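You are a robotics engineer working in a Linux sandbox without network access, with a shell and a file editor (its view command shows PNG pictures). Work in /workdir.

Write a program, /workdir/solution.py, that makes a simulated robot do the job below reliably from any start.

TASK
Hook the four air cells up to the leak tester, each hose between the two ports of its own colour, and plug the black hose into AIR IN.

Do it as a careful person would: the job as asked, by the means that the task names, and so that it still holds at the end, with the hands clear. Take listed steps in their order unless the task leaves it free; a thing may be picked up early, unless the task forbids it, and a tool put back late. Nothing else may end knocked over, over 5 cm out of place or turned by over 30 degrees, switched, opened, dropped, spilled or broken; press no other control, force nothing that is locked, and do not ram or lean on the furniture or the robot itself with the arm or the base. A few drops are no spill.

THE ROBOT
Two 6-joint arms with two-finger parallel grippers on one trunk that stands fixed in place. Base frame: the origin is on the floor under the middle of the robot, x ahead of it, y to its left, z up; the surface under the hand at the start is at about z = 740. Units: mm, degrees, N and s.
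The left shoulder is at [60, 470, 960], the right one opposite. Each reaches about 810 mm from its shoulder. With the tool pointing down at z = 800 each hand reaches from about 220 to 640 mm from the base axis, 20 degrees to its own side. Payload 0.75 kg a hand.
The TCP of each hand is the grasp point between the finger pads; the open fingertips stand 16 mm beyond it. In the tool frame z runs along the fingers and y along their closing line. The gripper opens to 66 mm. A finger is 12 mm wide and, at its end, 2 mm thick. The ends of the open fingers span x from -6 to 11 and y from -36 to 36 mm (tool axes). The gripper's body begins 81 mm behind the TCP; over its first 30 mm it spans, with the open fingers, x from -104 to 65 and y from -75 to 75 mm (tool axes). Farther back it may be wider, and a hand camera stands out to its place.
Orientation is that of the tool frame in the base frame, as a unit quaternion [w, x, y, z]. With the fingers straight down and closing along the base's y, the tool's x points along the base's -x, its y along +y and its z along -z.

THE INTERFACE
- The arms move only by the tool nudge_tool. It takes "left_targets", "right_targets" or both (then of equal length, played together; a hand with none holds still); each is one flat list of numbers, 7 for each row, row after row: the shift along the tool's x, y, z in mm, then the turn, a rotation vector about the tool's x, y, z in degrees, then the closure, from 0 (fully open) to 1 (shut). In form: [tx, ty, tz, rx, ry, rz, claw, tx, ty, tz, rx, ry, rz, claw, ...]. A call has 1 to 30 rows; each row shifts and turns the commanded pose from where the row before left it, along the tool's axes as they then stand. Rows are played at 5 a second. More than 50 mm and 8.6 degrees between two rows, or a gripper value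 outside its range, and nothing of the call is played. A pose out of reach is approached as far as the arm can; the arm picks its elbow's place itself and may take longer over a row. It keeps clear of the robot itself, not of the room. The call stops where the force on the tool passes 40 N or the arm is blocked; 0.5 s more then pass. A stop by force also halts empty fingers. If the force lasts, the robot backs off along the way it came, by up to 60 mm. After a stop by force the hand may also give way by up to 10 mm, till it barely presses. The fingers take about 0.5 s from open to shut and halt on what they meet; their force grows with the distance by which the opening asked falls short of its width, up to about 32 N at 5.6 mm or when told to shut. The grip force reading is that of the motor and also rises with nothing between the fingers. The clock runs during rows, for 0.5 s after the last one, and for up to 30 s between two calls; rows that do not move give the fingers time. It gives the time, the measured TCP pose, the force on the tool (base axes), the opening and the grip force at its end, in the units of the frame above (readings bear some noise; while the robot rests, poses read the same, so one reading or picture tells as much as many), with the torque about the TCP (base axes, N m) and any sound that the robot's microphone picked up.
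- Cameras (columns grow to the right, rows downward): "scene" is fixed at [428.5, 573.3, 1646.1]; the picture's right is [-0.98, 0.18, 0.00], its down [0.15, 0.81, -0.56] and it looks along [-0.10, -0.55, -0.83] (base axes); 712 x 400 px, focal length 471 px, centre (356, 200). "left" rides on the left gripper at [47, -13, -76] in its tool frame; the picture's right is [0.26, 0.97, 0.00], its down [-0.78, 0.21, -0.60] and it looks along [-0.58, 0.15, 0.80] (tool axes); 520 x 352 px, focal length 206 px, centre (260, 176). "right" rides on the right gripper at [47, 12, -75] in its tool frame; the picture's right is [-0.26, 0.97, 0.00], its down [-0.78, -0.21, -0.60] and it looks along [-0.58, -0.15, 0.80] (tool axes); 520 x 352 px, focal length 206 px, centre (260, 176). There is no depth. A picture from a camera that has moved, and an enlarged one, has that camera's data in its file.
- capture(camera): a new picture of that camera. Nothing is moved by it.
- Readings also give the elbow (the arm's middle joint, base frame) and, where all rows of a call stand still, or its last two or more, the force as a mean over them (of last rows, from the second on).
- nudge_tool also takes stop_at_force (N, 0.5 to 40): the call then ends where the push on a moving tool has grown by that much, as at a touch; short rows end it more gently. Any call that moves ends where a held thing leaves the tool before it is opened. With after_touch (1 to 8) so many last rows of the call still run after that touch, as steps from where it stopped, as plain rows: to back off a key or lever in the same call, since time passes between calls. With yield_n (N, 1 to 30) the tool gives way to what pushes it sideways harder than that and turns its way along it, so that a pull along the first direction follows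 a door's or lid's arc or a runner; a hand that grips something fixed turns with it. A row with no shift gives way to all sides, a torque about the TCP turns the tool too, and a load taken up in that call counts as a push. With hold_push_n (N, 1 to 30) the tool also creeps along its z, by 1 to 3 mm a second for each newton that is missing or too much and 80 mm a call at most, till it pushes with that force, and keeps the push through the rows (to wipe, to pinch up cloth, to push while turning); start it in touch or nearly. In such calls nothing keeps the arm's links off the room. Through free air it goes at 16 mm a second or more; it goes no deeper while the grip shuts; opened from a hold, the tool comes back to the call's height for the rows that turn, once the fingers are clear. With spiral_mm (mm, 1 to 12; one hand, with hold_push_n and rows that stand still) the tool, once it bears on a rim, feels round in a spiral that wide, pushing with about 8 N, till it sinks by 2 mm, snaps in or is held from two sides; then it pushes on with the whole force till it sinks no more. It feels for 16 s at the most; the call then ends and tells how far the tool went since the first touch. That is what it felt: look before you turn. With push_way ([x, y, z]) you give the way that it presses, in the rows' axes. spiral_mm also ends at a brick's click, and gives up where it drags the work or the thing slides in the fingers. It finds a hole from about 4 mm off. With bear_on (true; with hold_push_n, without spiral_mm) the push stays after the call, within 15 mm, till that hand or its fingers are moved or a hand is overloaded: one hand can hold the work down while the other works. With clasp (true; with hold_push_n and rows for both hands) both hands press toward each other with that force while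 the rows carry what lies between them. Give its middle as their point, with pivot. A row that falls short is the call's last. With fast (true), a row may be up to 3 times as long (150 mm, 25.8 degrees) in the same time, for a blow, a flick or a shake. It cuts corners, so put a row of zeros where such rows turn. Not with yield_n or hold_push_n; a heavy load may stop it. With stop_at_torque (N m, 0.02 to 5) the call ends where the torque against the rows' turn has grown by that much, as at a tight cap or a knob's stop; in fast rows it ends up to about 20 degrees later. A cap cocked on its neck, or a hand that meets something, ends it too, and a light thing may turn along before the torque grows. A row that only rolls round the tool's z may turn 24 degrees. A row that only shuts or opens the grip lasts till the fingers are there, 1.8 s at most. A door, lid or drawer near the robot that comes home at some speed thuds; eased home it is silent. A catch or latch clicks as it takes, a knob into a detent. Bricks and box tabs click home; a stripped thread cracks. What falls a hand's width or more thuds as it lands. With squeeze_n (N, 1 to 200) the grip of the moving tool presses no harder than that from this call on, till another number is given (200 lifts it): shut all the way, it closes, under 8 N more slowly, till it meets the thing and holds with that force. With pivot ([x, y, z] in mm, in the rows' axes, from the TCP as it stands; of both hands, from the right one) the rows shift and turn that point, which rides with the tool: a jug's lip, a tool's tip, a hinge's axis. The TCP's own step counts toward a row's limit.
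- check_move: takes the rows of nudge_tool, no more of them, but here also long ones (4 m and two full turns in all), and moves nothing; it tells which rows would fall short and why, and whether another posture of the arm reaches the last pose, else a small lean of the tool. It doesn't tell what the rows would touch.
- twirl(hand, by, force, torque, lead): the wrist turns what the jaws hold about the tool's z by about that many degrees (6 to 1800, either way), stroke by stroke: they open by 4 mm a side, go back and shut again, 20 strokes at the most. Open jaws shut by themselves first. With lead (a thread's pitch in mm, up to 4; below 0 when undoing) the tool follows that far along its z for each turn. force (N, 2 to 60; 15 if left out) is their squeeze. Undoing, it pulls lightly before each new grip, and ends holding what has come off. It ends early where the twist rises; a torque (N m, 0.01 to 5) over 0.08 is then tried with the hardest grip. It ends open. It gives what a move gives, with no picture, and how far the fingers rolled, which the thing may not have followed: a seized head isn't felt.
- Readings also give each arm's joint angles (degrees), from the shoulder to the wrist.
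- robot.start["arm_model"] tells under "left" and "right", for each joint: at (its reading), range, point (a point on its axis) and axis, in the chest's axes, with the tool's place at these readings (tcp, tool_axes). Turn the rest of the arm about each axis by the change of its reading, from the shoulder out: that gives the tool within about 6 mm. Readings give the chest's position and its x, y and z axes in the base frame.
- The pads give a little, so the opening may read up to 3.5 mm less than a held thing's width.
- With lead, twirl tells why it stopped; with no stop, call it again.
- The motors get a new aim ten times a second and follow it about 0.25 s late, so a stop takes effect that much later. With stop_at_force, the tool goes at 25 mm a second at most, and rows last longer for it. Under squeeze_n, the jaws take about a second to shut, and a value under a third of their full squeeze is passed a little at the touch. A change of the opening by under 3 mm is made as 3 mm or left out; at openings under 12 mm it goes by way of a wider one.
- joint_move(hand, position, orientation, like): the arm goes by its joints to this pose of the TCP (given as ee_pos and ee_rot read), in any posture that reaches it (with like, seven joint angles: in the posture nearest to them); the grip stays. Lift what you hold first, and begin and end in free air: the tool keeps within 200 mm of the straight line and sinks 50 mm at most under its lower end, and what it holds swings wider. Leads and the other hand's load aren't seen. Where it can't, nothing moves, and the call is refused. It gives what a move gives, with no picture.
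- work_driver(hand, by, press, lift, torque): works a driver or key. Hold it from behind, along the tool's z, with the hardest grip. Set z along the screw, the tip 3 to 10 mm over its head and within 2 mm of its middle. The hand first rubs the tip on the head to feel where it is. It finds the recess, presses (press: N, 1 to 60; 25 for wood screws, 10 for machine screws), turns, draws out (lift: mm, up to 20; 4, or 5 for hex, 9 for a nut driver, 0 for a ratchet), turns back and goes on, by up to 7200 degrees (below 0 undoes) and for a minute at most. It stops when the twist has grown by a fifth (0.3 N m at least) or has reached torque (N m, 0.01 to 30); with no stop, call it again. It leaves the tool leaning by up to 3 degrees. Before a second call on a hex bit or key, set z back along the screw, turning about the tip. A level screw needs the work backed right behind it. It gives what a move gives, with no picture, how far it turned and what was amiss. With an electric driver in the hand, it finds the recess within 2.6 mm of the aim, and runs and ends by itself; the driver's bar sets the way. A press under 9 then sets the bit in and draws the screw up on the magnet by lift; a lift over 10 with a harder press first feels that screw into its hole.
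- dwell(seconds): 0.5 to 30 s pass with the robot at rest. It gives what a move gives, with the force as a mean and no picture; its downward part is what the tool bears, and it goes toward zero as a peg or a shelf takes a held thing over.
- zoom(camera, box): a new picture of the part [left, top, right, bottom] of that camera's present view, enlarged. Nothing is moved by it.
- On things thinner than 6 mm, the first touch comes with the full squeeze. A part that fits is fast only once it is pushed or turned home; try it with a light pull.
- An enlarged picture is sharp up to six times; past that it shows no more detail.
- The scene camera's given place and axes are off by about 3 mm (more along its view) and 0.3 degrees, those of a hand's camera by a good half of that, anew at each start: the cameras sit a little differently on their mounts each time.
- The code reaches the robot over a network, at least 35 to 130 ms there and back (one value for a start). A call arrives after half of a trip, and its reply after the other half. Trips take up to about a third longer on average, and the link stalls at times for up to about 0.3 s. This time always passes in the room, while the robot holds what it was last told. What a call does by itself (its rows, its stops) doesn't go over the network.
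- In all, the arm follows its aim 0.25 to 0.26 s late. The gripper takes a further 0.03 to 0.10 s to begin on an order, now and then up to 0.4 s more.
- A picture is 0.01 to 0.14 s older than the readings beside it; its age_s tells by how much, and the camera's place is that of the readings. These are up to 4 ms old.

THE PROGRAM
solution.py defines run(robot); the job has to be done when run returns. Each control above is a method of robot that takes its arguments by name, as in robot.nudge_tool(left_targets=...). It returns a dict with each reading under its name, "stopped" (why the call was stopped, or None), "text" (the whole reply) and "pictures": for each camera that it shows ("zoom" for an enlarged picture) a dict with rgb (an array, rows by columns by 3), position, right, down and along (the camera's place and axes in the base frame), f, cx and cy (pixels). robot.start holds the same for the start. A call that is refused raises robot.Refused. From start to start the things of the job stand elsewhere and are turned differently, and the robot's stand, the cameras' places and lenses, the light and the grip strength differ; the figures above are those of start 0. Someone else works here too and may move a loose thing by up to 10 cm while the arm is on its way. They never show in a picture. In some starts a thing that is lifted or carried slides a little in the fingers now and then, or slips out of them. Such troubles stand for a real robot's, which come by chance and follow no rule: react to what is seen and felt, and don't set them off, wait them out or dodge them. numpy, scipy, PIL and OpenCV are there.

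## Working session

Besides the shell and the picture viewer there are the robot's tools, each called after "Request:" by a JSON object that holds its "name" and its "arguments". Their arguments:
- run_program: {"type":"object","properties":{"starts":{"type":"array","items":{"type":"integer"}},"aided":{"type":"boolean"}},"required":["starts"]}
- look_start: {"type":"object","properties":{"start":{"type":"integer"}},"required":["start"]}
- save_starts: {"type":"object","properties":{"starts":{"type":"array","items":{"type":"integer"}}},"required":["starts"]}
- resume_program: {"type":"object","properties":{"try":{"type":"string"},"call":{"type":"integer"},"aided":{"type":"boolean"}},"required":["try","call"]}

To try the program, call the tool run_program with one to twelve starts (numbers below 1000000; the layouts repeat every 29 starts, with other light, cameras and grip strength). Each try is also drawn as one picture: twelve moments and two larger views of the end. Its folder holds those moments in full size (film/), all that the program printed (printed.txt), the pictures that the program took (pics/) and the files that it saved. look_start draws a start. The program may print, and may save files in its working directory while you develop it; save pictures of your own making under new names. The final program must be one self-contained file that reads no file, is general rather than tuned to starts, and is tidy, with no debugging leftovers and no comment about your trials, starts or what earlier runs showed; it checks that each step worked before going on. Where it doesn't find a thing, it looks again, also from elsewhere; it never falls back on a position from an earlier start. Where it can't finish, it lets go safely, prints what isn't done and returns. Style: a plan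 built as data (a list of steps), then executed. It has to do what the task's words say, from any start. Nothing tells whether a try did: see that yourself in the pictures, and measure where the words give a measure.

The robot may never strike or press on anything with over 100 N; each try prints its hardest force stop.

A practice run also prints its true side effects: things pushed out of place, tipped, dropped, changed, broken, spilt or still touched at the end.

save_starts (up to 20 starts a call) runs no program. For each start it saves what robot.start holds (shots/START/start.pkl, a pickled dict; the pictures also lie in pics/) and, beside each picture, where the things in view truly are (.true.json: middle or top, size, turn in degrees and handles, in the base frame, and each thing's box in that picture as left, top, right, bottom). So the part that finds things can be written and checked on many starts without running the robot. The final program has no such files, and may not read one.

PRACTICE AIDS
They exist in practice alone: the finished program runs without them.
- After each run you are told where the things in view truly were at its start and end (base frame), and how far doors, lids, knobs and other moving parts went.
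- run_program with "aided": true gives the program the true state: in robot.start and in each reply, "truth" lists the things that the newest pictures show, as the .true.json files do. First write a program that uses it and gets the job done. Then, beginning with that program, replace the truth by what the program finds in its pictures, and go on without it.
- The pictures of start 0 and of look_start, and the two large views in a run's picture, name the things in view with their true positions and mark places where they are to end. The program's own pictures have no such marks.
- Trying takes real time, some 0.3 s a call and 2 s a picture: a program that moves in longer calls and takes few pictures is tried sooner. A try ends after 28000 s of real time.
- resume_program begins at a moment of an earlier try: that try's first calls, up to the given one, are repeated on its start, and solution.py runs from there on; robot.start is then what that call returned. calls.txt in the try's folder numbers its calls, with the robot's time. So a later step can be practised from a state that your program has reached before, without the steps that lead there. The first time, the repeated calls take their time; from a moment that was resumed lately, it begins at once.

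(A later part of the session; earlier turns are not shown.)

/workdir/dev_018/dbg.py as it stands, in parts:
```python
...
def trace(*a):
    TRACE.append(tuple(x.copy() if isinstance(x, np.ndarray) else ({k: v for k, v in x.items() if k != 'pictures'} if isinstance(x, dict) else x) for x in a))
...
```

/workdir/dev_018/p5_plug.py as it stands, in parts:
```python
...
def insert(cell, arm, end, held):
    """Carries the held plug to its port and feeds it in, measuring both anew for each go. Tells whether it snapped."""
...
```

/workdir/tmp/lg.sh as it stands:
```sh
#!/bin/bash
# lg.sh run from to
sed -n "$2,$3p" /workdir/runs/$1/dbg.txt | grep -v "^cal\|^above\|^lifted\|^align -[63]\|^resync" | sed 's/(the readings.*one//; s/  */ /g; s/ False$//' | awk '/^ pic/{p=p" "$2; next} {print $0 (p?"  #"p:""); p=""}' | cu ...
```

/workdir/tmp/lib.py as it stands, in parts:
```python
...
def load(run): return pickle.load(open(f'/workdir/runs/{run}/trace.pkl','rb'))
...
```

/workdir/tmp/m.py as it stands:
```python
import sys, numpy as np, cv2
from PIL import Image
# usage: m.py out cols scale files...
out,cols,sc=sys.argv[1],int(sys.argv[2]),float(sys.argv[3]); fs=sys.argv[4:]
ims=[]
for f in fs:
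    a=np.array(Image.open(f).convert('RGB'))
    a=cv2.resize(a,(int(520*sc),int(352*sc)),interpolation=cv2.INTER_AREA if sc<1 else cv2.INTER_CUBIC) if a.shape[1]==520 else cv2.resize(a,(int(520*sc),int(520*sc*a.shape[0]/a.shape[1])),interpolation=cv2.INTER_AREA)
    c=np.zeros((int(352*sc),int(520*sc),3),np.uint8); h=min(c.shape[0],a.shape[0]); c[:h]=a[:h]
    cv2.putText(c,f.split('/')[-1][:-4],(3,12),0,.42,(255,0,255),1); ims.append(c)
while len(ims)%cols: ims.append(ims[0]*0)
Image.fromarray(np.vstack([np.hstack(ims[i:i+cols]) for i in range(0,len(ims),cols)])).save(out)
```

```bash
cd /workdir && tmp/lg.sh 018_start7 395 615 | cut -c1-170
```

```text
push 0.00 [-2.69 0.42 0.16] [-13.8 -16.5 4.7]
push 3.50 [-2.75 0.31 -0.82] [ 4.8 13.6 -8.9]
push 7.00 [-2.48 -2.33 1.01] [ 6. 20.3 -8. ]
push 10.50 [-2.3 -2.34 0.88] [-21. -7.4 5.1]
lay [371.9 93.53 748.96] 90.00
SETBACK the blue hose's plug for the tester did not go in
===== connect the yellow hose's plug for the tester 6 t 476.90
seek [(457.6, 132.9, 748.0, 83, -1)]  # 54
seek [(464.0, 138.2, 749.0, 83, 0)]  # 55
GRASP left 15 -20 0 move ease 11.93
seek [(464.1, 138.5, 748.8, 83, 1)]  # 56
down 2 [1.27 0.43 0.38] [-15.3 15.1 8.7]
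down 2 [1.36 0.28 0.21] [ 1.7 -4. 10.1]
shut [ 1.86 0.22 -0.61] 14.50
lay [419.93 158.57 748.96] 60.00
seek [(412.9, 159.8, 748.0, 73, 0)]  # 57
seek [(419.6, 166.0, 748.9, 73, 1)]  # 58
GRASP left 40 0 0.00 direct ease 16.95
seek [(419.5, 166.2, 749.1, 73, 1)]  # 59
down 2 [-0.59 0.38 1.34] [-13.2 15.6 10.9]
shut [-0.59 0.29 1.34] 14.60
port [ 1.1 -0.14 -0.55] roll 0 room 29.44  # 60
held 1.00 1 [-0.15 -0.11 13.1 ] was [-0.53 -0. 13.31] yaw 0.38 tilt 39.87 gap 14.60  # 61
align -10 [-10.95 -0.31 0.15] [0. 0.] [-10. 15. 4.1]
push 0.00 [-0.14 -0.51 0.3 ] [-7.9 8.3 5.1]
push 0.00 [ 1.78 -0.09 0.59] [-10.5 11.9 5.9]
push 0.00 [ 3.11 -0.46 0.52] [-15.7 16.5 6.6]
push 3.50 [ 5.14 -0.17 0.49] [-0.9 -7.7 4.7]
push 3.50 [ 5.82 -0.39 0.73] [-17.8 16.4 5.7]
push 7.00 [ 6.02 -0.44 0.7 ] [-13.7 4.7 3.5]
push 10.50 [ 7.44 -0.42 0.45] [-18.4 5.9 5.4]
push 14.00 [ 7.96 -0.53 0.51] [-28.7 15.7 4.1]
push 17.50 [ 8.66 -0.48 0.67] [-29.8 9. 4.6]
push 21.00 [11.69 -0.47 0.66] [-27.9 10. 1.9] True
seat yellow 0.72 [-0.55 0.02 0.2 ] [ 0.49 -0.06 -0.33]  # 62
===== connect the green hose's plug for the tester 6 t 546.10
seek [(290.3, 52.6, 748.0, 92, 1)]  # 63
seek [(296.7, 60.3, 745.9, 92, 3)]  # 64
GRASP right 40 0 0.00 direct ease 18.00
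seek [(295.9, 57.1, 746.4, 92, 5)]  # 65
down 2 [2.54 2.91 1.23] [ -8.9 -14.7 11.7]
shut [3.97 4.12 3.25] 14.60
port None roll 12 room 23.65  # 66
held 0.96 1 [ 3.44 -0.55 11.31] was [ 3.83 0. 15.79] yaw -0.25 tilt 40.09 gap 14.60  # 67
port None roll 12 room 21.50  # 68
held 0.96 1 [ 3.49 -0.57 11.24] was [ 3.44 -0.55 11.31] yaw -0.37 tilt 40.26 gap 14.60  # 69
align -10 [-8.07 1.35 -0.55] [0. 0.] [ -9.7 -14.9 4.3]
align -2.50 [-2.78 0.41 0.46] [0. 0.] [-6.6 -7.2 2.8]
push 0.00 [-1.64 2.19 -0.56] [-14.4 -17.9 5.2]
push 3.50 [-1.56 2.31 -0.86] [-14.7 -13.8 -0.1]
push 7.00 [-1.52 0.25 -0.45] [ 5.4 21.5 -8.7]
push 10.50 [-1.44 -0.17 -0.43] [-21.7 -12.1 0.9]
align -10 [-8.45 -0.99 0.66] [0.25 1.25] [11.2 18.1 -8.1]
align -2.50 [-2.99 1.08 1.76] [0.25 1.25] [ -9.8 -15.2 4.1]
push 0.00 [-1.43 2.05 2.04] [-11.2 -16.1 5.4]
push 0.00 [-1.73 2.26 1.45] [-13.2 -16.8 5.1]
push 3.50 [-1.62 2.17 1.27] [-15.5 -12.3 6.1]
push 7.00 [-1.61 -0.23 0.62] [ 5.6 21. -8.5]
push 10.50 [-1.5 -0.71 0.64] [-18.2 -7.9 4.2]
align -10 [-10.31 2.59 -0.85] [1.5 0.5] [ 9.9 16. -8.2]
push 0.00 [-1.56 5.97 0.33] [-14.3 -14.8 6.8]
push 3.50 [-1.74 1.08 -1.33] [ 7. 19.7 -8.1]
push 7.00 [-1.64 0.58 -1.03] [-6.1 3.9 -6.6]
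push 10.50 [-1.5 0.51 -1.11] [-15.7 -4.7 2.4]
align -10 [-9.14 2.35 0.41] [1.25 1. ] [11.4 15.9 -9.3]
push 0.00 [-1.5 2.43 0.54] [-12.4 -16.2 4.6]
push 0.00 [-1.57 3.47 0.23] [-15.1 -17.7 4.8]
push 3.50 [-1.43 3.3 0.47] [-9.4 -5.9 -1.2]
push 7.00 [-1.53 1.32 0.33] [ 5.3 21.5 -8.9]
push 10.50 [-1.54 0.76 0.26] [-23. -15.5 3.1]
align -10 [-8.01 -2.17 -1.51] [-1.75 -1. ] [11.2 17.5 -7.8]
push 0.00 [-1.74 -1.44 -0.65] [-11.4 -14.3 5.5]
push 0.00 [-1.64 -0.95 -0.95] [-12.2 -15.3 5.5]
push 3.50 [-1.55 0. -1.44] [-13.6 -11.8 5.1]
push 7.00 [-1.46 -2.17 -1.78] [ 4.8 20.2 -9.8]
push 10.50 [-1.33 -2.48 -1.86] [-24.4 -16.5 3.9]
port None roll 12 room 20.48  # 70
held 1.00 1 [ 3.53 -0.53 11.16] was [ 3.49 -0.57 11.24] yaw -0.23 tilt 40.26 gap 14.60  # 71
align -10 [-10.27 0.08 0.49] [0. 0.] [-10.7 -13.8 4.9]
push 0.00 [-1.62 0.65 0.6 ] [-11.2 -14. 5. ]
push 3.50 [-1.46 0.99 0.11] [-17.9 -17. 6.7]
push 7.00 [-1.61 1.05 -0.07] [-15.1 -6.6 5.5]
push 10.50 [-1.4 0.97 -0. ] [-1.4 19.4 -6.2]
align -10 [-9.26 -1.88 -1.36] [-1. 0.] [10.6 16.8 -7.9]
push 0.00 [-1.7 0.07 -0.48] [-10.8 -16.8 4.5]
push 0.00 [-1.69 0.22 -0.57] [-12.6 -15. 4.9]
push 3.50 [-1.58 0.28 -0.8 ] [-9.8 -6.4 3.1]
push 7.00 [-1.59 0.12 -0.87] [-13.7 -7.3 2.1]
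push 10.50 [-1.49 0.12 -0.52] [ 0.4 20.9 -13. ]
align -10 [-8.44 -0.94 2.24] [-1. 1.] [11.2 15.5 -7.4]
push 0.00 [-1.68 -1.94 0.8 ] [-10.3 -13.8 4.4]
push 0.00 [-1.7 0.22 0.06] [-13.6 -17.2 5. ]
push 3.50 [-1.68 0.14 0.24] [-4.1 0.3 2.1]
push 7.00 [-1.54 -1.16 0.27] [ 6.1 21.1 -8.6]
push 10.50 [-1.43 -1.63 0.35] [-27.6 -19.5 6.9]
align -10 [-10.69 -0.89 -0.69] [0. 1.75] [12. 17.4 -7.9]
align -2.50 [-3.78 -2.17 -0.41] [0. 1.75] [2.3 4. 3.4]
push 0.00 [-1.83 -1.35 1.01] [ -9.7 -14. 4.3]
push 0.00 [-1.93 0.99 0.65] [-11.6 -17.4 5.3]
push 3.50 [-1.81 0.87 0.87] [ 4. 13.4 -9. ]
push 7.00 [-1.69 0.86 0.98] [ 3. 18.3 -10.7]
push 10.50 [-1.38 0.6 0.9 ] [-21.3 -15.7 2.7]
align -10 [-9.1 -2.66 -1.93] [-0.75 -1.75] [11.8 16.8 -7.5]
push 0.00 [-1.65 0.53 -2.36] [-13. -15.3 5.2]
push 3.50 [-1.41 0.75 -2.65] [-12.1 -6.9 5.6]
push 7.00 [-1.68 -1.47 -2.21] [ 5.5 21.7 -9.3]
push 10.50 [-1.57 -2.25 -2.08] [-22.5 -16.7 4.2]
port None roll 12 room 22.63  # 72
held 0.98 1 [ 3.5 -0.55 11.24] was [ 3.53 -0.53 11.16] yaw -0.19 tilt 40.03 gap 14.60  # 73
align -10 [-9.93 1.4 0.01] [0. 0.] [-10.2 -14.9 4. ]
push 0.00 [-1.75 0.86 -0.72] [-11.6 -16.1 4.4]
push 3.50 [-1.42 1.6 -1.23] [-14.9 -10.8 4.4]
push 7.00 [-1.36 0.51 -1.23] [ 4.4 22. -7.8]
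push 10.50 [-1.32 -0.06 -1.21] [-20.7 -14.2 3.2]
align -10 [-10.12 0.2 -1.13] [0. 0.75] [10.7 16. -8.6]
push 0.00 [-1.6 -0.58 0.78] [ -9.7 -14. 5.2]
push 0.00 [-1.43 1.61 -0.01] [-11.1 -15.3 4.9]
push 3.50 [-1.5 -0.9 0.25] [ 8.6 20. -9. ]
push 7.00 [-1.42 -1.29 0.21] [-23. -19.5 6.2]
push 10.50 [-1.19 -1.22 0.22] [-22.1 -9.6 7.8]
align -10 [-9.01 -2.05 0.83] [0.75 0.75] [ 9.9 17.4 -7.3]
push 0.00 [-1.66 0.52 0.61] [-10.9 -16.7 4.4]
push 0.00 [-1.5 1.34 -0.01] [-11.6 -12.7 5. ]
push 3.50 [-1.32 1.49 -0.23] [-14.1 -10.3 5.3]
push 7.00 [-1.29 1.34 0.01] [-1.7 11.5 -3.9]
push 10.50 [-1.1 1.29 0. ] [-6. 12.3 -3.3]
align -10 [-9.87 -1.27 1.65] [0.25 1.5 ] [11. 16.7 -9. ]
push 0.00 [-1.41 -0.32 0.3 ] [-12.5 -16.1 4.3]
push 0.00 [-1.72 2.02 -0.79] [-13.9 -18.2 4.7]
push 3.50 [-1.39 -0.45 -0.64] [ 7.6 19.3 -8.8]
push 7.00 [-1.48 -1.34 0.07] [-14.1 -10.8 -1.6]
push 10.50 [-1.42 -1.34 0.01] [-24.1 -17.9 4.6]
align -10 [-9.5 -0.89 0.14] [0.25 1.75] [10.7 18. -6.8]
push 0.00 [-1.52 1.2 0.98] [-12. -16.1 4.7]
push 0.00 [-1.5 1.52 0.78] [-13.5 -17. 4.6]
push 3.50 [-1.42 1.35 1.1 ] [-4.9 -0.1 -7.4]
push 7.00 [-1.19 -1.11 1.56] [ 5.8 21. -9. ]
push 10.50 [-0.96 -1.25 1.26] [-24. -14.5 6.6]
lay [347.97 157.05 748.97] 75.00
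SETBACK the green hose's plug for the tester did not go in
===== connect the green hose's plug for the tester 5 t 727.10
seat green 0.00 [-174.99 -0.03 0.1 ] [ 0.99 -0.06 -1.35]  # 74
```

```bash
cd /workdir && ls runs/018_start7 | grep -i "port" | head -30; python3 tmp/m.py tmp/a.png 3 1 runs/018_start7/v066_port.jpg runs/018_start7/v068_port.jpg runs/018_start7/v070_port.jpg runs/018_start7/v072_port.jpg runs/018_start7/v060_port.jpg $(ls runs/018_start15/*port.jpg | sed -n 3p); grep -n "^cal" runs/018_start7/dbg.txt | sed -n '1,30p' | cut -c1-200; cat tmp/lib.py
```

```text
v033_port.jpg
v035_port.jpg
v037_port.jpg
v039_port.jpg
v046_port.jpg
v048_port.jpg
v050_port.jpg
v052_port.jpg
v060_port.jpg
v066_port.jpg
v068_port.jpg
v070_port.jpg
v072_port.jpg
v079_port.jpg
v084_port.jpg
v090_port.jpg
v096_port.jpg
v102_port.jpg
v108_port.jpg
v116_port.jpg
v135_port.jpg
4:cal left 4 [-0.   -0.01 -0.01  0.33 -0.46  0.67] [ 0.   -0.01  0.  ] [517.55  65.67 785.  ] 1.20 res [0.03 0.04 0.03 0.03]
6:cal left 3 [-0.   -0.11  0.02  0.23 -1.06 -0.13] [-0.21 -0.04  0.42] [517.47  59.86 785.  ] 0.16 res [0.07 0.05 0.1 ]
8:cal left 3 [ 0.   -0.04 -0.01  0.25 -1.06 -0.01] [-0.73  0.21  0.54] [517.7   59.28 785.  ] 0.34 res [0.03 0.02 0.05]
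10:cal left 4 [-0.    0.07 -0.33 -0.18 -1.24 -0.17] [-2.27 -0.73  3.84] [522.36  55.01 785.17] -0.01 res [0.02 0.09 0.09 0.03]
12:cal left 4 [-0.    0.25 -0.53 -0.08 -1.13 -0.36] [-2.45 -0.19  2.59] [521.8   55.31 785.45] -0.23 res [0.15 0.09 0.12 0.21]
14:cal left 3 [-0.    0.27 -0.54 -0.13 -1.1  -0.33] [-2.31  0.13  2.29] [521.48  55.52 785.75] -0.20 res [0.27 0.19 0.06]
16:cal left 2 [-0.    0.22 -0.52 -0.14 -1.12 -0.31] [-2.38 -0.41  2.3 ] [521.54  55.5  785.72] -0.14 res [0.16 0.26]
18:cal left 4 [-0.    0.16 -0.5  -0.12 -1.12 -0.26] [-2.29 -0.47  2.59] [521.89  55.27 785.96] -0.02 res [0.01 0.08 0.23 0.48]
22:cal right 4 [-0.   -0.05 -0.05 -2.58  1.19 -1.29] [-0.    0.11 -0.04] [ 515.12 -317.17  784.99] -0.54 res [0.06 0.03 0.01 0.05]
24:cal right 4 [-0.    0.17  0.06 -3.11  0.9  -0.83] [ 0.14 -0.17 -0.14] [ 516.84 -315.63  785.02] -0.45 res [0.02 0.03 0.05 0.06]
26:cal right 3 [-0.    0.33 -0.32 -2.72  1.25 -0.91] [ 0.61 -0.37 -0.75] [ 515.98 -315.82  785.02] -0.91 res [0.11 0.13 0.02]
28:cal right 4 [-0.    0.3  -0.34 -2.97  1.2  -0.9 ] [ 1.18  0.49 -2.36] [ 514.69 -314.32  785.33] -0.86 res [0.02 0.11 0.24 0.07]
30:cal right 3 [-0.    0.29 -0.34 -2.96  1.19 -0.9 ] [ 1.22  0.54 -2.09] [ 514.98 -314.31  785.37] -0.88 res [0.02 0.05 0.05]
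32:cal right 3 [-0.    0.29 -0.3  -2.93  1.22 -0.91] [ 1.1   0.63 -2.75] [ 514.15 -314.41  785.38] -0.89 res [0.03 0.16 0.21]
34:cal right 4 [-0.    0.28 -0.3  -2.92  1.25 -0.94] [ 1.09  0.5  -2.74] [ 514.12 -314.54  785.44] -0.84 res [0.1  0.05 0.07 0.14]
36:cal right 3 [-0.    0.28 -0.3  -2.92  1.27 -0.98] [ 1.1   0.51 -2.77] [ 514.04 -314.58  785.47] -0.79 res [0.08 0.22 0.12]
78:cal right 0 [-0.    0.28 -0.3  -2.92  1.27 -0.98] [ 1.1   0.51 -2.77] [521.89  55.27 785.96] -0.02 res []
83:cal right 0 [-0.    0.28 -0.3  -2.92  1.27 -0.98] [ 1.1   0.51 -2.77] [521.89  55.27 785.96] -0.02 res []
129:cal right 0 [-0.    0.28 -0.3  -2.92  1.27 -0.98] [ 1.1   0.51 -2.77] [521.89  55.27 785.96] -0.02 res []
173:cal right 0 [-0.    0.28 -0.3  -2.92  1.27 -0.98] [ 1.1   0.51 -2.77] [521.89  55.27 785.96] -0.02 res []
244:cal right 0 [-0.    0.28 -0.3  -2.92  1.27 -0.98] [ 1.1   0.51 -2.77] [521.89  55.27 785.96] -0.02 res []
249:cal right 0 [-0.    0.28 -0.3  -2.92  1.27 -0.98] [ 1.1   0.51 -2.77] [521.89  55.27 785.96] -0.02 res []
303:cal right 0 [-0.    0.28 -0.3  -2.92  1.27 -0.98] [ 1.1   0.51 -2.77] [521.89  55.27 785.96] -0.02 res []
349:cal right 0 [-0.    0.28 -0.3  -2.92  1.27 -0.98] [ 1.1   0.51 -2.77] [521.89  55.27 785.96] -0.02 res []
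426:cal left 1 [-0.    0.15 -0.49 -0.12 -1.12 -0.27] [-2.19 -0.57  2.63] [521.92  55.29 785.97] -0.03 res [0.19]
459:cal right 0 [-0.    0.28 -0.3  -2.92  1.27 -0.98] [ 1.1   0.51 -2.77] [521.92  55.29 785.97] -0.03 res []
464:cal right 0 [-0.    0.28 -0.3  -2.92  1.27 -0.98] [ 1.1   0.51 -2.77] [521.92  55.29 785.97] -0.03 res []
514:cal right 0 [-0.    0.28 -0.3  -2.92  1.27 -0.98] [ 1.1   0.51 -2.77] [521.92  55.29 785.97] -0.03 res []
566:cal right 0 [-0.    0.28 -0.3  -2.92  1.27 -0.98] [ 1.1   0.51 -2.77] [521.92  55.29 785.97] -0.03 res []
629:cal left 1 [-0.    0.15 -0.49 -0.11 -1.12 -0.27] [-2.18 -0.54  2.64] [521.92  55.28 785.96] -0.03 res [0.06]
import sol
from sol import *
sol.keep=lambda *a,**k:None; sol.dbg=lambda *a:None
class Rb:
    def joint_move(s,**k): return s.start
    def __init__(s,st): s.start=st
def start(n): return pickle.load(open(f'/workdir/shots/{n}/start.pkl','rb'))
def load(run): return pickle.load(open(f'/workdir/runs/{run}/trace.pkl','rb'))
def mkview(d):
    p,R=d['pose']
    v=View(dict(rgb=d['rgb'],f=d['f'],cx=d['centre'][0]+.5,cy=d['centre'][1]+.5,position=p,right=R[:,0],down=R[:,1],along=R[:,2]))
    v.tool=d['tool'] and Pose(*d['tool']); v.joints=d['joints']; return v
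def views(T,tag=''): return [(e[1],e[2],mkview(e[3]),e[3]) for e in T if e[0]=='view' and e[2].startswith(tag)]
def mkcell(T):
    c=Cell(Rb(start(0))); e=[e for e in T if e[0]=='state'][-1]
    for a,(o,m) in zip(c.arms.values(),e[1]): a.offsets,a.mount_error=o,m
    for P,(p,R,s) in zip(c.panels,e[2]): P.pose,P.slots=Pose(p,R),s
    return c
```

View /workdir/tmp/a.png

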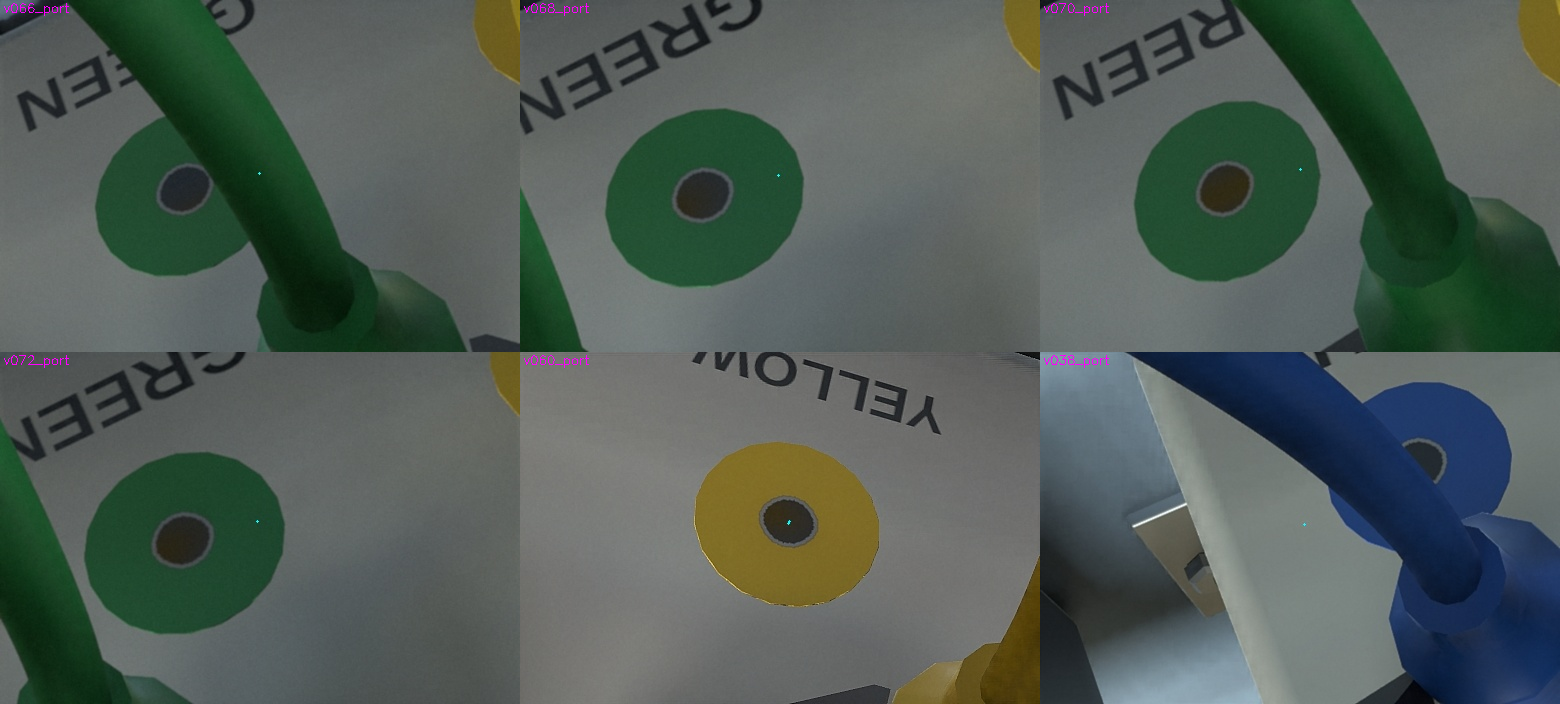

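```bash
cd /workdir && tmp/lg.sh 018_start24 378 560 | cut -c1-130
```

```text
port [ 0.76 -0.04 -0.1 ] roll 0 room 34.19  # 88
held 0.97 1 [ 1.6 -0.34 14.92] was [ 0.7 0. 18.27] yaw -0.48 tilt 40.30 gap 14.60  # 89
align -10 [-11.4 0.38 -1.35] [0. 0.] [-8.4 12.4 5.9]
push 0.00 [-1.07 0.42 -0.7 ] [-9.5 14.1 4.1]
push 0.00 [ 0.32 1.23 -0.98] [-10.2 13.4 3.4]
push 3.50 [ 2.96 0.14 -0.02] [-13.9 14.6 4.5]
push 3.50 [ 4.42 -0.19 -0.31] [-15.8 13.7 7. ]
push 7.00 [ 6.29 -0.03 -0.25] [-16.1 9.3 5.2]
push 7.00 [ 7.11 -0.15 -0.27] [-18.5 14. 6.7]
push 10.50 [ 7.52 -0.18 -0.26] [-22.9 16.9 7.1]
push 14.00 [ 8.12 0.04 -0.66] [-27. 15.6 8.6]
push 17.50 [ 8.54 0.07 -0.66] [-29. 10. 8.4]
push 21.00 [ 8.93 -0.24 -0.48] [-32.3 7.8 7. ]
STOP stopped in row 1 (left hand): the force on the tool passed its limit at 40 N [] [443.11 53.21 796.13]
push 24.50 [ 8.55 -0.46 -0.24] [ 4. -9. -1.8]
push 28.00 [ 9.15 0.03 -0.45] [-23. -13.2 -7.7]
push 31.50 [ 9.32 -0.24 -0.68] [-36.1 -0.3 -1.6]
STOP stopped in row 1 (left hand): the force on the tool passed its limit at 40 N [] [443.09 53.19 796.03]
push 38.50 [ 8.63 -0.48 -0.26] [ 3.5 -8.3 -1. ]
seat green 0.79 [-4.99 -0.1 0.33] [ 0.91 0.09 -0.86]  # 90
held 0.66 5 [-1.8 -0.35 12.61] was [-1.53 0. 13.84] yaw 0.86 tilt 38.10 gap 14.60  # 91
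push 0.00 [ 8.72 -0.41 0.84] [-11.4 8.7 -2.3]
push 3.50 [ 8.82 -0.44 0.62] [-11.3 -1.5 8.3]
push 7.00 [ 8.94 -0.35 0.6 ] [-7.6 -8.2 -3.4]
push 10.50 [ 9.01 -0.28 0.57] [-12.2 -9.1 -3.6]
push 14.00 [ 9.31 -0.38 0.57] [-26.7 10.1 5.9]
push 17.50 [ 9.5 -0.39 0.56] [-33. 12.3 3.8]
push 24.50 [ 9.81 -0.08 0.46] [-29. -4.4 6. ]
push 28.00 [ 9.7 0.14 -0.05] [-38.4 5.6 5.8]
STOP stopped in row 1 (left hand): the force on the tool passed its limit at 40 N [] [442.17 53.88 793.17]
push 35.00 [9.04 0.09 0.57] [ 0.2 -4.5 -0.3]
push 38.50 [10.98 0.21 1.08] [-33.4 -12.9 -2.8]
STOP stopped in row 1 (left hand): the force on the tool passed its limit at 40 N [] [443.24 54.27 793.74]
push 38.50 [10.28 -0.15 1.22] [-2. -0.3 -0.7]
seat green 0.78 [-4.33 0.43 0.31] [ 0.54 0.13 -0.85]  # 92
held 0.61 5 [-3.05 -0.38 11.66] was [-1.53 0. 13.84] yaw 1.38 tilt 38.56 gap 14.60  # 93
push 0.00 [ 8.69 -0.36 0.12] [ 0.1 -8.5 -3.8]
push 3.50 [ 8.75 -0.32 0.03] [-15.6 11.2 -0.5]
push 7.00 [ 8.75 -0.22 0.03] [-18.4 13.5 0.7]
push 10.50 [ 8.97 -0.03 0.12] [-18.7 5. 2.5]
push 14.00 [ 9.49 -0.06 0.41] [-19.1 -1.9 0.8]
push 17.50 [10.09 0.3 0.68] [-27.2 3.2 -1. ]
push 21.00 [11.99 0.05 0.73] [-34.1 15.4 7. ]
push 21.00 [13.1 0.27 0.52] [-35.7 18. 6.2]
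STOP stopped in row 1 (left hand): the force on the tool passed its limit at 40 N [] [447.39 54.23 791.89]
push 28.00 [14.79 0.09 0.74] [-4.9 5.9 -0.8]
push 28.00 [15.7 0.28 0.94] [-33.6 7.3 1.9]
STOP stopped in row 1 (left hand): the force on the tool passed its limit at 40 N [] [449.17 54.24 792.57]
push 31.50 [16.71 0.1 1.42] [-2.5 3.3 -0.2]
seat green 0.77 [-4.39 0.74 0.27] [ 0.68 0.02 -0.44]  # 94
held 0.71 1 [ 1.87 -0.37 14.62] was [-1.53 0. 13.84] yaw 0.25 tilt 33.68 gap 14.60  # 95
push 0.00 [ 8.97 -0.28 2.48] [-4. 4.4 -9.5]
push 3.50 [ 8.94 -0.13 2.24] [-10.4 7.6 -3.1]
push 7.00 [ 9.13 -0.07 2.34] [-7.1 -0.8 -9.7]
push 10.50 [9.27 0.23 2.44] [-6.7 -9. -8.5]
push 14.00 [9.36 0.21 2.33] [-16. -0.8 -9.9]
push 17.50 [9.34 0.08 2.14] [-20.1 -0.9 -4.9]
push 21.00 [9.57 0.17 2.44] [-24.3 0.4 -12.7]
push 24.50 [9.77 0.29 2.54] [-29.6 5.3 -6.7]
push 28.00 [11.85 -0.03 3.54] [-23.8 -7.5 -4.9]
STOP stopped in row 1 (left hand): the force on the tool passed its limit at 40 N [] [447.48 53.8 800.82]
push 28.00 [11.94 -0.38 3.64] [-3.2 7.5 -3.6]
STOP stopped in row 2 (left hand): the force on the tool passed its limit at 40 N [] [447.79 54. 800.74]
push 31.50 [12.16 0.05 3.66] [-3.2 8. -2.1]
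seat green 0.81 [-4.95 0.29 0.3 ] [ 0.57 0.32 -0.75]  # 96
held 0.86 1 [ 1.82 -0.52 15.08] was [-1.53 0. 13.84] yaw -0.60 tilt 38.85 gap 14.60  # 97
push 0.00 [ 7.82 -0.28 -0.44] [-11. 13.5 6.5]
push 3.50 [ 8.1 -0.55 -0.52] [-18. 15.7 7.3]
push 7.00 [ 8.3 -0.33 -0.56] [ -2.8 -14.7 -1.6]
push 10.50 [ 8.37 -0.3 -0.68] [-25.5 15.2 6.8]
push 14.00 [ 8.57 -0.22 -0.48] [-13.2 -8.9 -6.9]
push 17.50 [ 8.93 -0.3 -0.57] [-18. -8. -6.8]
push 21.00 [ 9.12 -0.32 -0.59] [-25.3 -3.5 -1.5]
push 24.50 [ 9.36 -0.05 -0.39] [-35.2 12.5 2.9]
STOP stopped in row 1 (left hand): the force on the tool passed its limit at 40 N [] [443.18 53.22 797.17]
push 31.50 [ 8.91 -0.58 0.34] [ 1.6 -2.4 0.1]
push 35.00 [ 9.91 0.01 -0.02] [-23. -23. -10.4]
STOP stopped in row 1 (left hand): the force on the tool passed its limit at 40 N [] [443.56 53.38 797.49]
push 38.50 [ 9.46 -0.63 0.88] [ 3.4 -6.1 -1.6]
SETBACK the green hose's plug for the tester does not go home
===== connect the green hose's plug for the tester 3 t 680.30
seat green 0.82 [-4.97 0.79 0.19] [ 0.32 0.36 -0.38]  # 98
held 0.85 1 [ 1.05 -0.69 14.82] was [-1.53 0. 13.84] yaw -0.19 tilt 35.35 gap 14.60  # 99
push 0.00 [ 8.28 -0.86 1.93] [-5. 2.7 -6.7]
push 3.50 [ 8.32 -0.76 1.6 ] [-14.8 11.7 6.6]
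push 7.00 [ 8.43 -0.78 1.66] [-18.5 12.3 0.8]
push 10.50 [ 8.46 -0.51 1.59] [-24.6 15.7 3.4]
push 14.00 [ 8.74 -0.49 1.61] [-16.4 -5.8 -5.3]
push 17.50 [ 8.83 -0.5 1.9 ] [-23. -2.2 -5.1]
push 21.00 [ 9.22 -0.4 1.68] [-29.6 5. 5.9]
push 24.50 [ 9.73 -0.29 1.5 ] [-33.1 8.6 4. ]
push 28.00 [10.03 -0.32 1.66] [-29.8 -2.1 -4.8]
STOP stopped in row 1 (left hand): the force on the tool passed its limit at 40 N [] [444.3 53.46 798.86]
push 31.50 [ 9.78 -0.59 2.16] [-0.4 2.6 -3. ]
push 35.00 [10.47 -0.4 1.83] [-34.2 -3.9 -3.3]
STOP stopped in row 1 (left hand): the force on the tool passed its limit at 40 N [] [444.78 53.51 798.77]
push 38.50 [10.42 -0.71 2.13] [ 2.9 -1.8 -2.5]
seat green 0.79 [-4.85 0.83 0.4 ] [ 0.76 0.24 -0.52]  # 100
held 0.46 5 [ 0.7 -0.06 11.26] was [-1.53 0. 13.84] yaw 0.60 tilt 28.44 gap 16.70  # 101
push 0.00 [7.48 3.3 6.03] [-5.2 4.9 -8.8]
push 3.50 [7.32 3.45 5.86] [-9.9 3.8 -8.1]
push 7.00 [7.51 3.33 6.02] [ 3. -17.6 -6.5]
push 10.50 [7.46 3.56 6.22] [-11.2 -2.3 -12.1]
push 14.00 [7.66 3.48 6.52] [-17.3 1.5 -11.2]
push 17.50 [8.73 3.58 8.6 ] [-21.3 1.1 -9.2]
push 21.00 [10.58 2.62 10.49] [-29.9 7.4 4. ]
STOP stopped in row 1 (left hand): the held thing left the tool; the commanded pose is now the measured one [] [458.16 55.69 814.8
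push 21.00 [21.07 1.4 21.5 ] [-4. 4.9 -0.7]
seat green 0.76 [-5.49 -0.38 0.08] [ 0.32 0.03 -0.41]  # 102
seat green 0.79 [-5.36 0.37 0.51] [ 0.65 0.17 -0.44]  # 103
held 0.42 5 [ 2.1 -0.72 9.31] was [-1.53 0. 13.84] yaw 4.33 tilt 33.11 gap 15.80  # 104
push 0.00 [4.85 2.07 9.11] [-5.5 3.8 -3.7]
push 3.50 [4.92 2.01 8.97] [-17.7 16.3 7.5]
push 7.00 [5.25 1.79 8.41] [-7.8 -8.4 7.2]
push 10.50 [5.15 1.97 8.54] [-20.5 10.8 4.6]
push 14.00 [5.26 2.12 8.55] [-20.8 5.6 5.6]
push 17.50 [5.34 2.15 8.66] [-29.6 10.4 4.7]
push 21.00 [5.45 2.24 8.77] [-32.3 9. 6.5]
push 24.50 [5.45 2.14 8.97] [-29.7 0.1 4.7]
push 28.00 [6.42 2.11 9.81] [-32.7 0.2 4.9]
STOP stopped in row 1 (left hand): the force on the tool passed its limit at 40 N [] [445.29 56.17 803.37]
push 31.50 [ 6.53 1.83 10.73] [-2. 2.4 0.5]
push 35.00 [ 7.55 1.52 10.53] [-38.8 1.1 5.7]
SETBACK the green hose's plug for the tester does not go home
===== connect the green hose's plug for the tester 2 t 775.40
seat green 0.69 [-4.81 0.47 0.07] [ 1. 0.3 -0.59]  # 105
held 0.44 5 [-1.34 0.4 13.28] was [-1.53 0. 13.84] yaw 0.12 tilt 40.15 gap 16.70  # 106
push 0.00 [11.54 2.7 5.37] [ 1.3 -11.7 -5.3]
push 3.50 [11.7 2.57 5.22] [-6. -7.9 -0.1]
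push 7.00 [11.7 2.67 5.12] [-16.7 5.9 8.2]
push 10.50 [11.88 2.63 4.98] [-21. 5.8 8.4]
push 14.00 [11.89 2.79 4.88] [-23.8 6.3 7.1]
push 17.50 [12.53 3.15 5.49] [-26.3 3.3 5.9]
push 21.00 [13.25 3.24 5.59] [-29.6 9. 6.7]
push 24.50 [14.33 2.88 5.74] [-35.1 9.9 7. ]
STOP stopped in row 1 (left hand): the force on the tool passed its limit at 40 N [] [450.67 58.09 799.92]
push 31.50 [17.23 3.2 6.71] [-3.5 4.8 -1.5] True
seat green 0.61 [-1.63 0.07 0.29] [ 1.25 -0.01 -0.67]  # 107
===== secure the green hose's plug for the rack 4 t 805.10
seat green 0.58 [-0.11 0.2 -0.05] [-0.18 0.11 0.29]  # 108
===== secure the red hose's plug for the rack 4 t 814.20
seat red 0.67 [-0.3 0.12 -0.14] [-0.17 -0.28 0.24]  # 109
```

```bash
cd /workdir && for d in runs/018_*; do echo -n "$d: "; grep -B1 "^push.*True" $d/dbg.txt | grep True | awk '{printf "%s ", $2}'; echo; done; for d in runs/018_*; do n=${d##*start}; python3 - <<EOF
import sys; sys.path.insert(0,'tmp')
import pickle,json,glob,numpy as np
T=pickle.load(open('$d/trace.pkl','rb'))
e=[e for e in T if e[0]=='state'][-1]
tr=json.load(open(glob.glob('shots/$n/pics/*scene.true.json')[0]))
th=tr if isinstance(tr,list) else tr.get('things',tr)
if $n==2: print([t.get('name') for t in th])
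te=[t for t in th if 'tester' in t['name']][0]; ra=[t for t in th if 'rack' in t['name'] or 'cell' in t['name']][0]
g=lambda t:np.array(t.get('middle',t.get('top')))[:2]
print($n, np.round(e[2][0][0][:2]-g(te),1), np.round(e[2][1][0][:2]-g(ra),1), np.round(e[1][0][0],2), np.round(e[1][1][0],2))
EOF
done
```

```text
runs/018_start10: 24.50 21.00 17.50 35.00 24.50 17.50 21.00 14.00 14.00 
runs/018_start11: 17.50 17.50 24.50 17.50 17.50 24.50 21.00 24.50 21.00 
runs/018_start13: 17.50 17.50 28.00 21.00 14.00 14.00 21.00 21.00 17.50 
runs/018_start14: 17.50 21.00 28.00 17.50 14.00 21.00 24.50 14.00 21.00 
runs/018_start15: 21.00 14.00 17.50 24.50 21.00 21.00 17.50 17.50 14.00 
runs/018_start16: 21.00 14.00 24.50 21.00 21.00 17.50 21.00 24.50 21.00 
runs/018_start2: 17.50 24.50 21.00 24.50 21.00 21.00 21.00 24.50 21.00 
runs/018_start24: 17.50 28.00 24.50 24.50 17.50 21.00 21.00 31.50 14.00 
runs/018_start3: 35.00 21.00 17.50 24.50 10.50 28.00 21.00 17.50 21.00 
runs/018_start4: 21.00 24.50 21.00 24.50 14.00 17.50 21.00 28.00 17.50 
runs/018_start5: 31.50 17.50 21.00 21.00 21.00 17.50 17.50 24.50 21.00 
runs/018_start7: 21.00 24.50 17.50 24.50 24.50 21.00 21.00 21.00 28.00 
['green hose', 'green hose plug', 'green hose plug', 'red hose', 'red hose plug', 'red hose plug', 'blue hose', 'blue hose plug', 'blue hose plug', 'yellow hose', 'yellow hose plug', 'yellow hose plug', 'black hose', 'black hose plug']Traceback (most recent call last):
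  File "<stdin>", line 8, in <module>
IndexError: list index out of range
Traceback (most recent call last):
  File "<stdin>", line 8, in <module>
IndexError: list index out of range
Traceback (most recent call last):
  File "<stdin>", line 8, in <module>
IndexError: list index out of range
Traceback (most recent call last):
  File "<stdin>", line 8, in <module>
IndexError: list index out of range
Traceback (most recent call last):
  File "<stdin>", line 8, in <module>
IndexError: list index out of range
Traceback (most recent call last):
  File "<stdin>", line 8, in <module>
IndexError: list index out of range
Traceback (most recent call last):
  File "<stdin>", line 8, in <module>
IndexError: list index out of range
Traceback (most recent call last):
  File "<stdin>", line 8, in <module>
IndexError: list index out of range
Traceback (most recent call last):
  File "<stdin>", line 8, in <module>
IndexError: list index out of range
Traceback (most recent call last):
  File "<stdin>", line 8, in <module>
IndexError: list index out of range
Traceback (most recent call last):
  File "<stdin>", line 8, in <module>
IndexError: list index out of range
Traceback (most recent call last):
  File "<stdin>", line 8, in <module>
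IndexError: list index out of range
```

```bash
cd /workdir && ls runs/018_start24 | grep -v "^v" ; ls runs/018_start24/film; python3 tmp/m.py tmp/a.png 3 1 runs/018_start24/v088_port.jpg runs/018_start24/v090_seat.jpg runs/018_start24/v091_held.jpg runs/018_start24/v095_held.jpg runs/018_start24/v106_held.jpg runs/018_start24/v107_seat.jpg; head -5 runs/018_start24/calls.txt; wc -l runs/018_start24/calls.txt
for d in runs/018_*; do python3 - <<EOF
import pickle,numpy as np
T=pickle.load(open('$d/trace.pkl','rb'))
e=[e for e in T if e[0]=='state'][-1]
print('$d', np.round(e[2][0][0][:2]-e[2][1][0][:2],1), np.round(e[1][0][0],2), np.round(e[1][1][0],2))
EOF
done
```

```text
calls.txt
dbg.txt
film
film.png
pics
printed.txt
solution.py
trace.pkl
00_0s.png
01_39s.png
02_84s.png
03_112s.png
04_157s.png
05_224s.png
06_309s.png
07_430s.png
08_591s.png
09_690s.png
10_809s.png
11_901s.png
1 1.4 s joint_move
2 2.7 s joint_move
3 6.6 s nudge_tool
4 7.3 s nudge_tool
5 7.4 s capture
767 runs/018_start24/calls.txt
runs/018_start10 [ -3.5 347. ] [-0.   -0.3   0.02  3.77  0.59  1.83] [-0.   -0.35  0.05  1.36  1.54 -1.31]
runs/018_start11 [-11.9 341.8] [-0.   -0.29  0.38  4.    2.5   0.37] [-0.    0.04  0.05  1.74  1.13 -0.9 ]
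runs/018_start13 [  8.9 357.4] [-0.   -0.06  0.08 -1.04 -1.49  1.38] [-0.   -0.23  0.52  1.6  -0.63 -1.58]
runs/018_start14 [ -1.6 353.7] [-0.   -0.18  0.1   1.81  0.96  2.46] [-0.    0.15  0.12  0.12  1.02 -5.8 ]
runs/018_start15 [ -5.8 341.8] [-0.   -0.12  0.34  0.21 -0.15  0.15] [-0.   -0.01 -0.44  5.02 -1.8  -3.61]
runs/018_start16 [-13.  370.5] [-0.    0.02 -0.09  0.99  1.74 -0.77] [-0.    0.17 -0.14 -4.15 -0.21 -2.05]
runs/018_start2 [  9.5 360.7] [-0.   -0.06  0.46 -1.15 -2.4  -1.43] [-0.   -0.4   0.55  1.04 -0.59 -0.78]
runs/018_start24 [ -0.9 377.2] [-0.    0.19  0.12 -2.71  0.44  0.05] [-0.    0.23 -0.14 -3.52  0.06 -0.55]
runs/018_start3 [1.000e-01 3.629e+02] [-0.    0.24 -0.3  -1.86  0.36 -0.79] [-0.    0.04 -0.3   1.07 -0.98 -4.07]
runs/018_start4 [ 21.6 359.8] [-0.    0.17 -0.47 -0.34 -2.13  0.45] [-0.   -0.08  0.24  0.64  2.18  0.58]
runs/018_start5 [ 18.8 374.3] [-0.    0.26  0.14 -6.16 -2.34 -0.47] [-0.   -0.26  0.42  1.71 -0.91  3.29]
runs/018_start7 [  8.1 369.9] [-0.    0.12 -0.47 -0.1  -1.13 -0.27] [-0.    0.26 -0.29 -2.92  1.27 -0.97]
```

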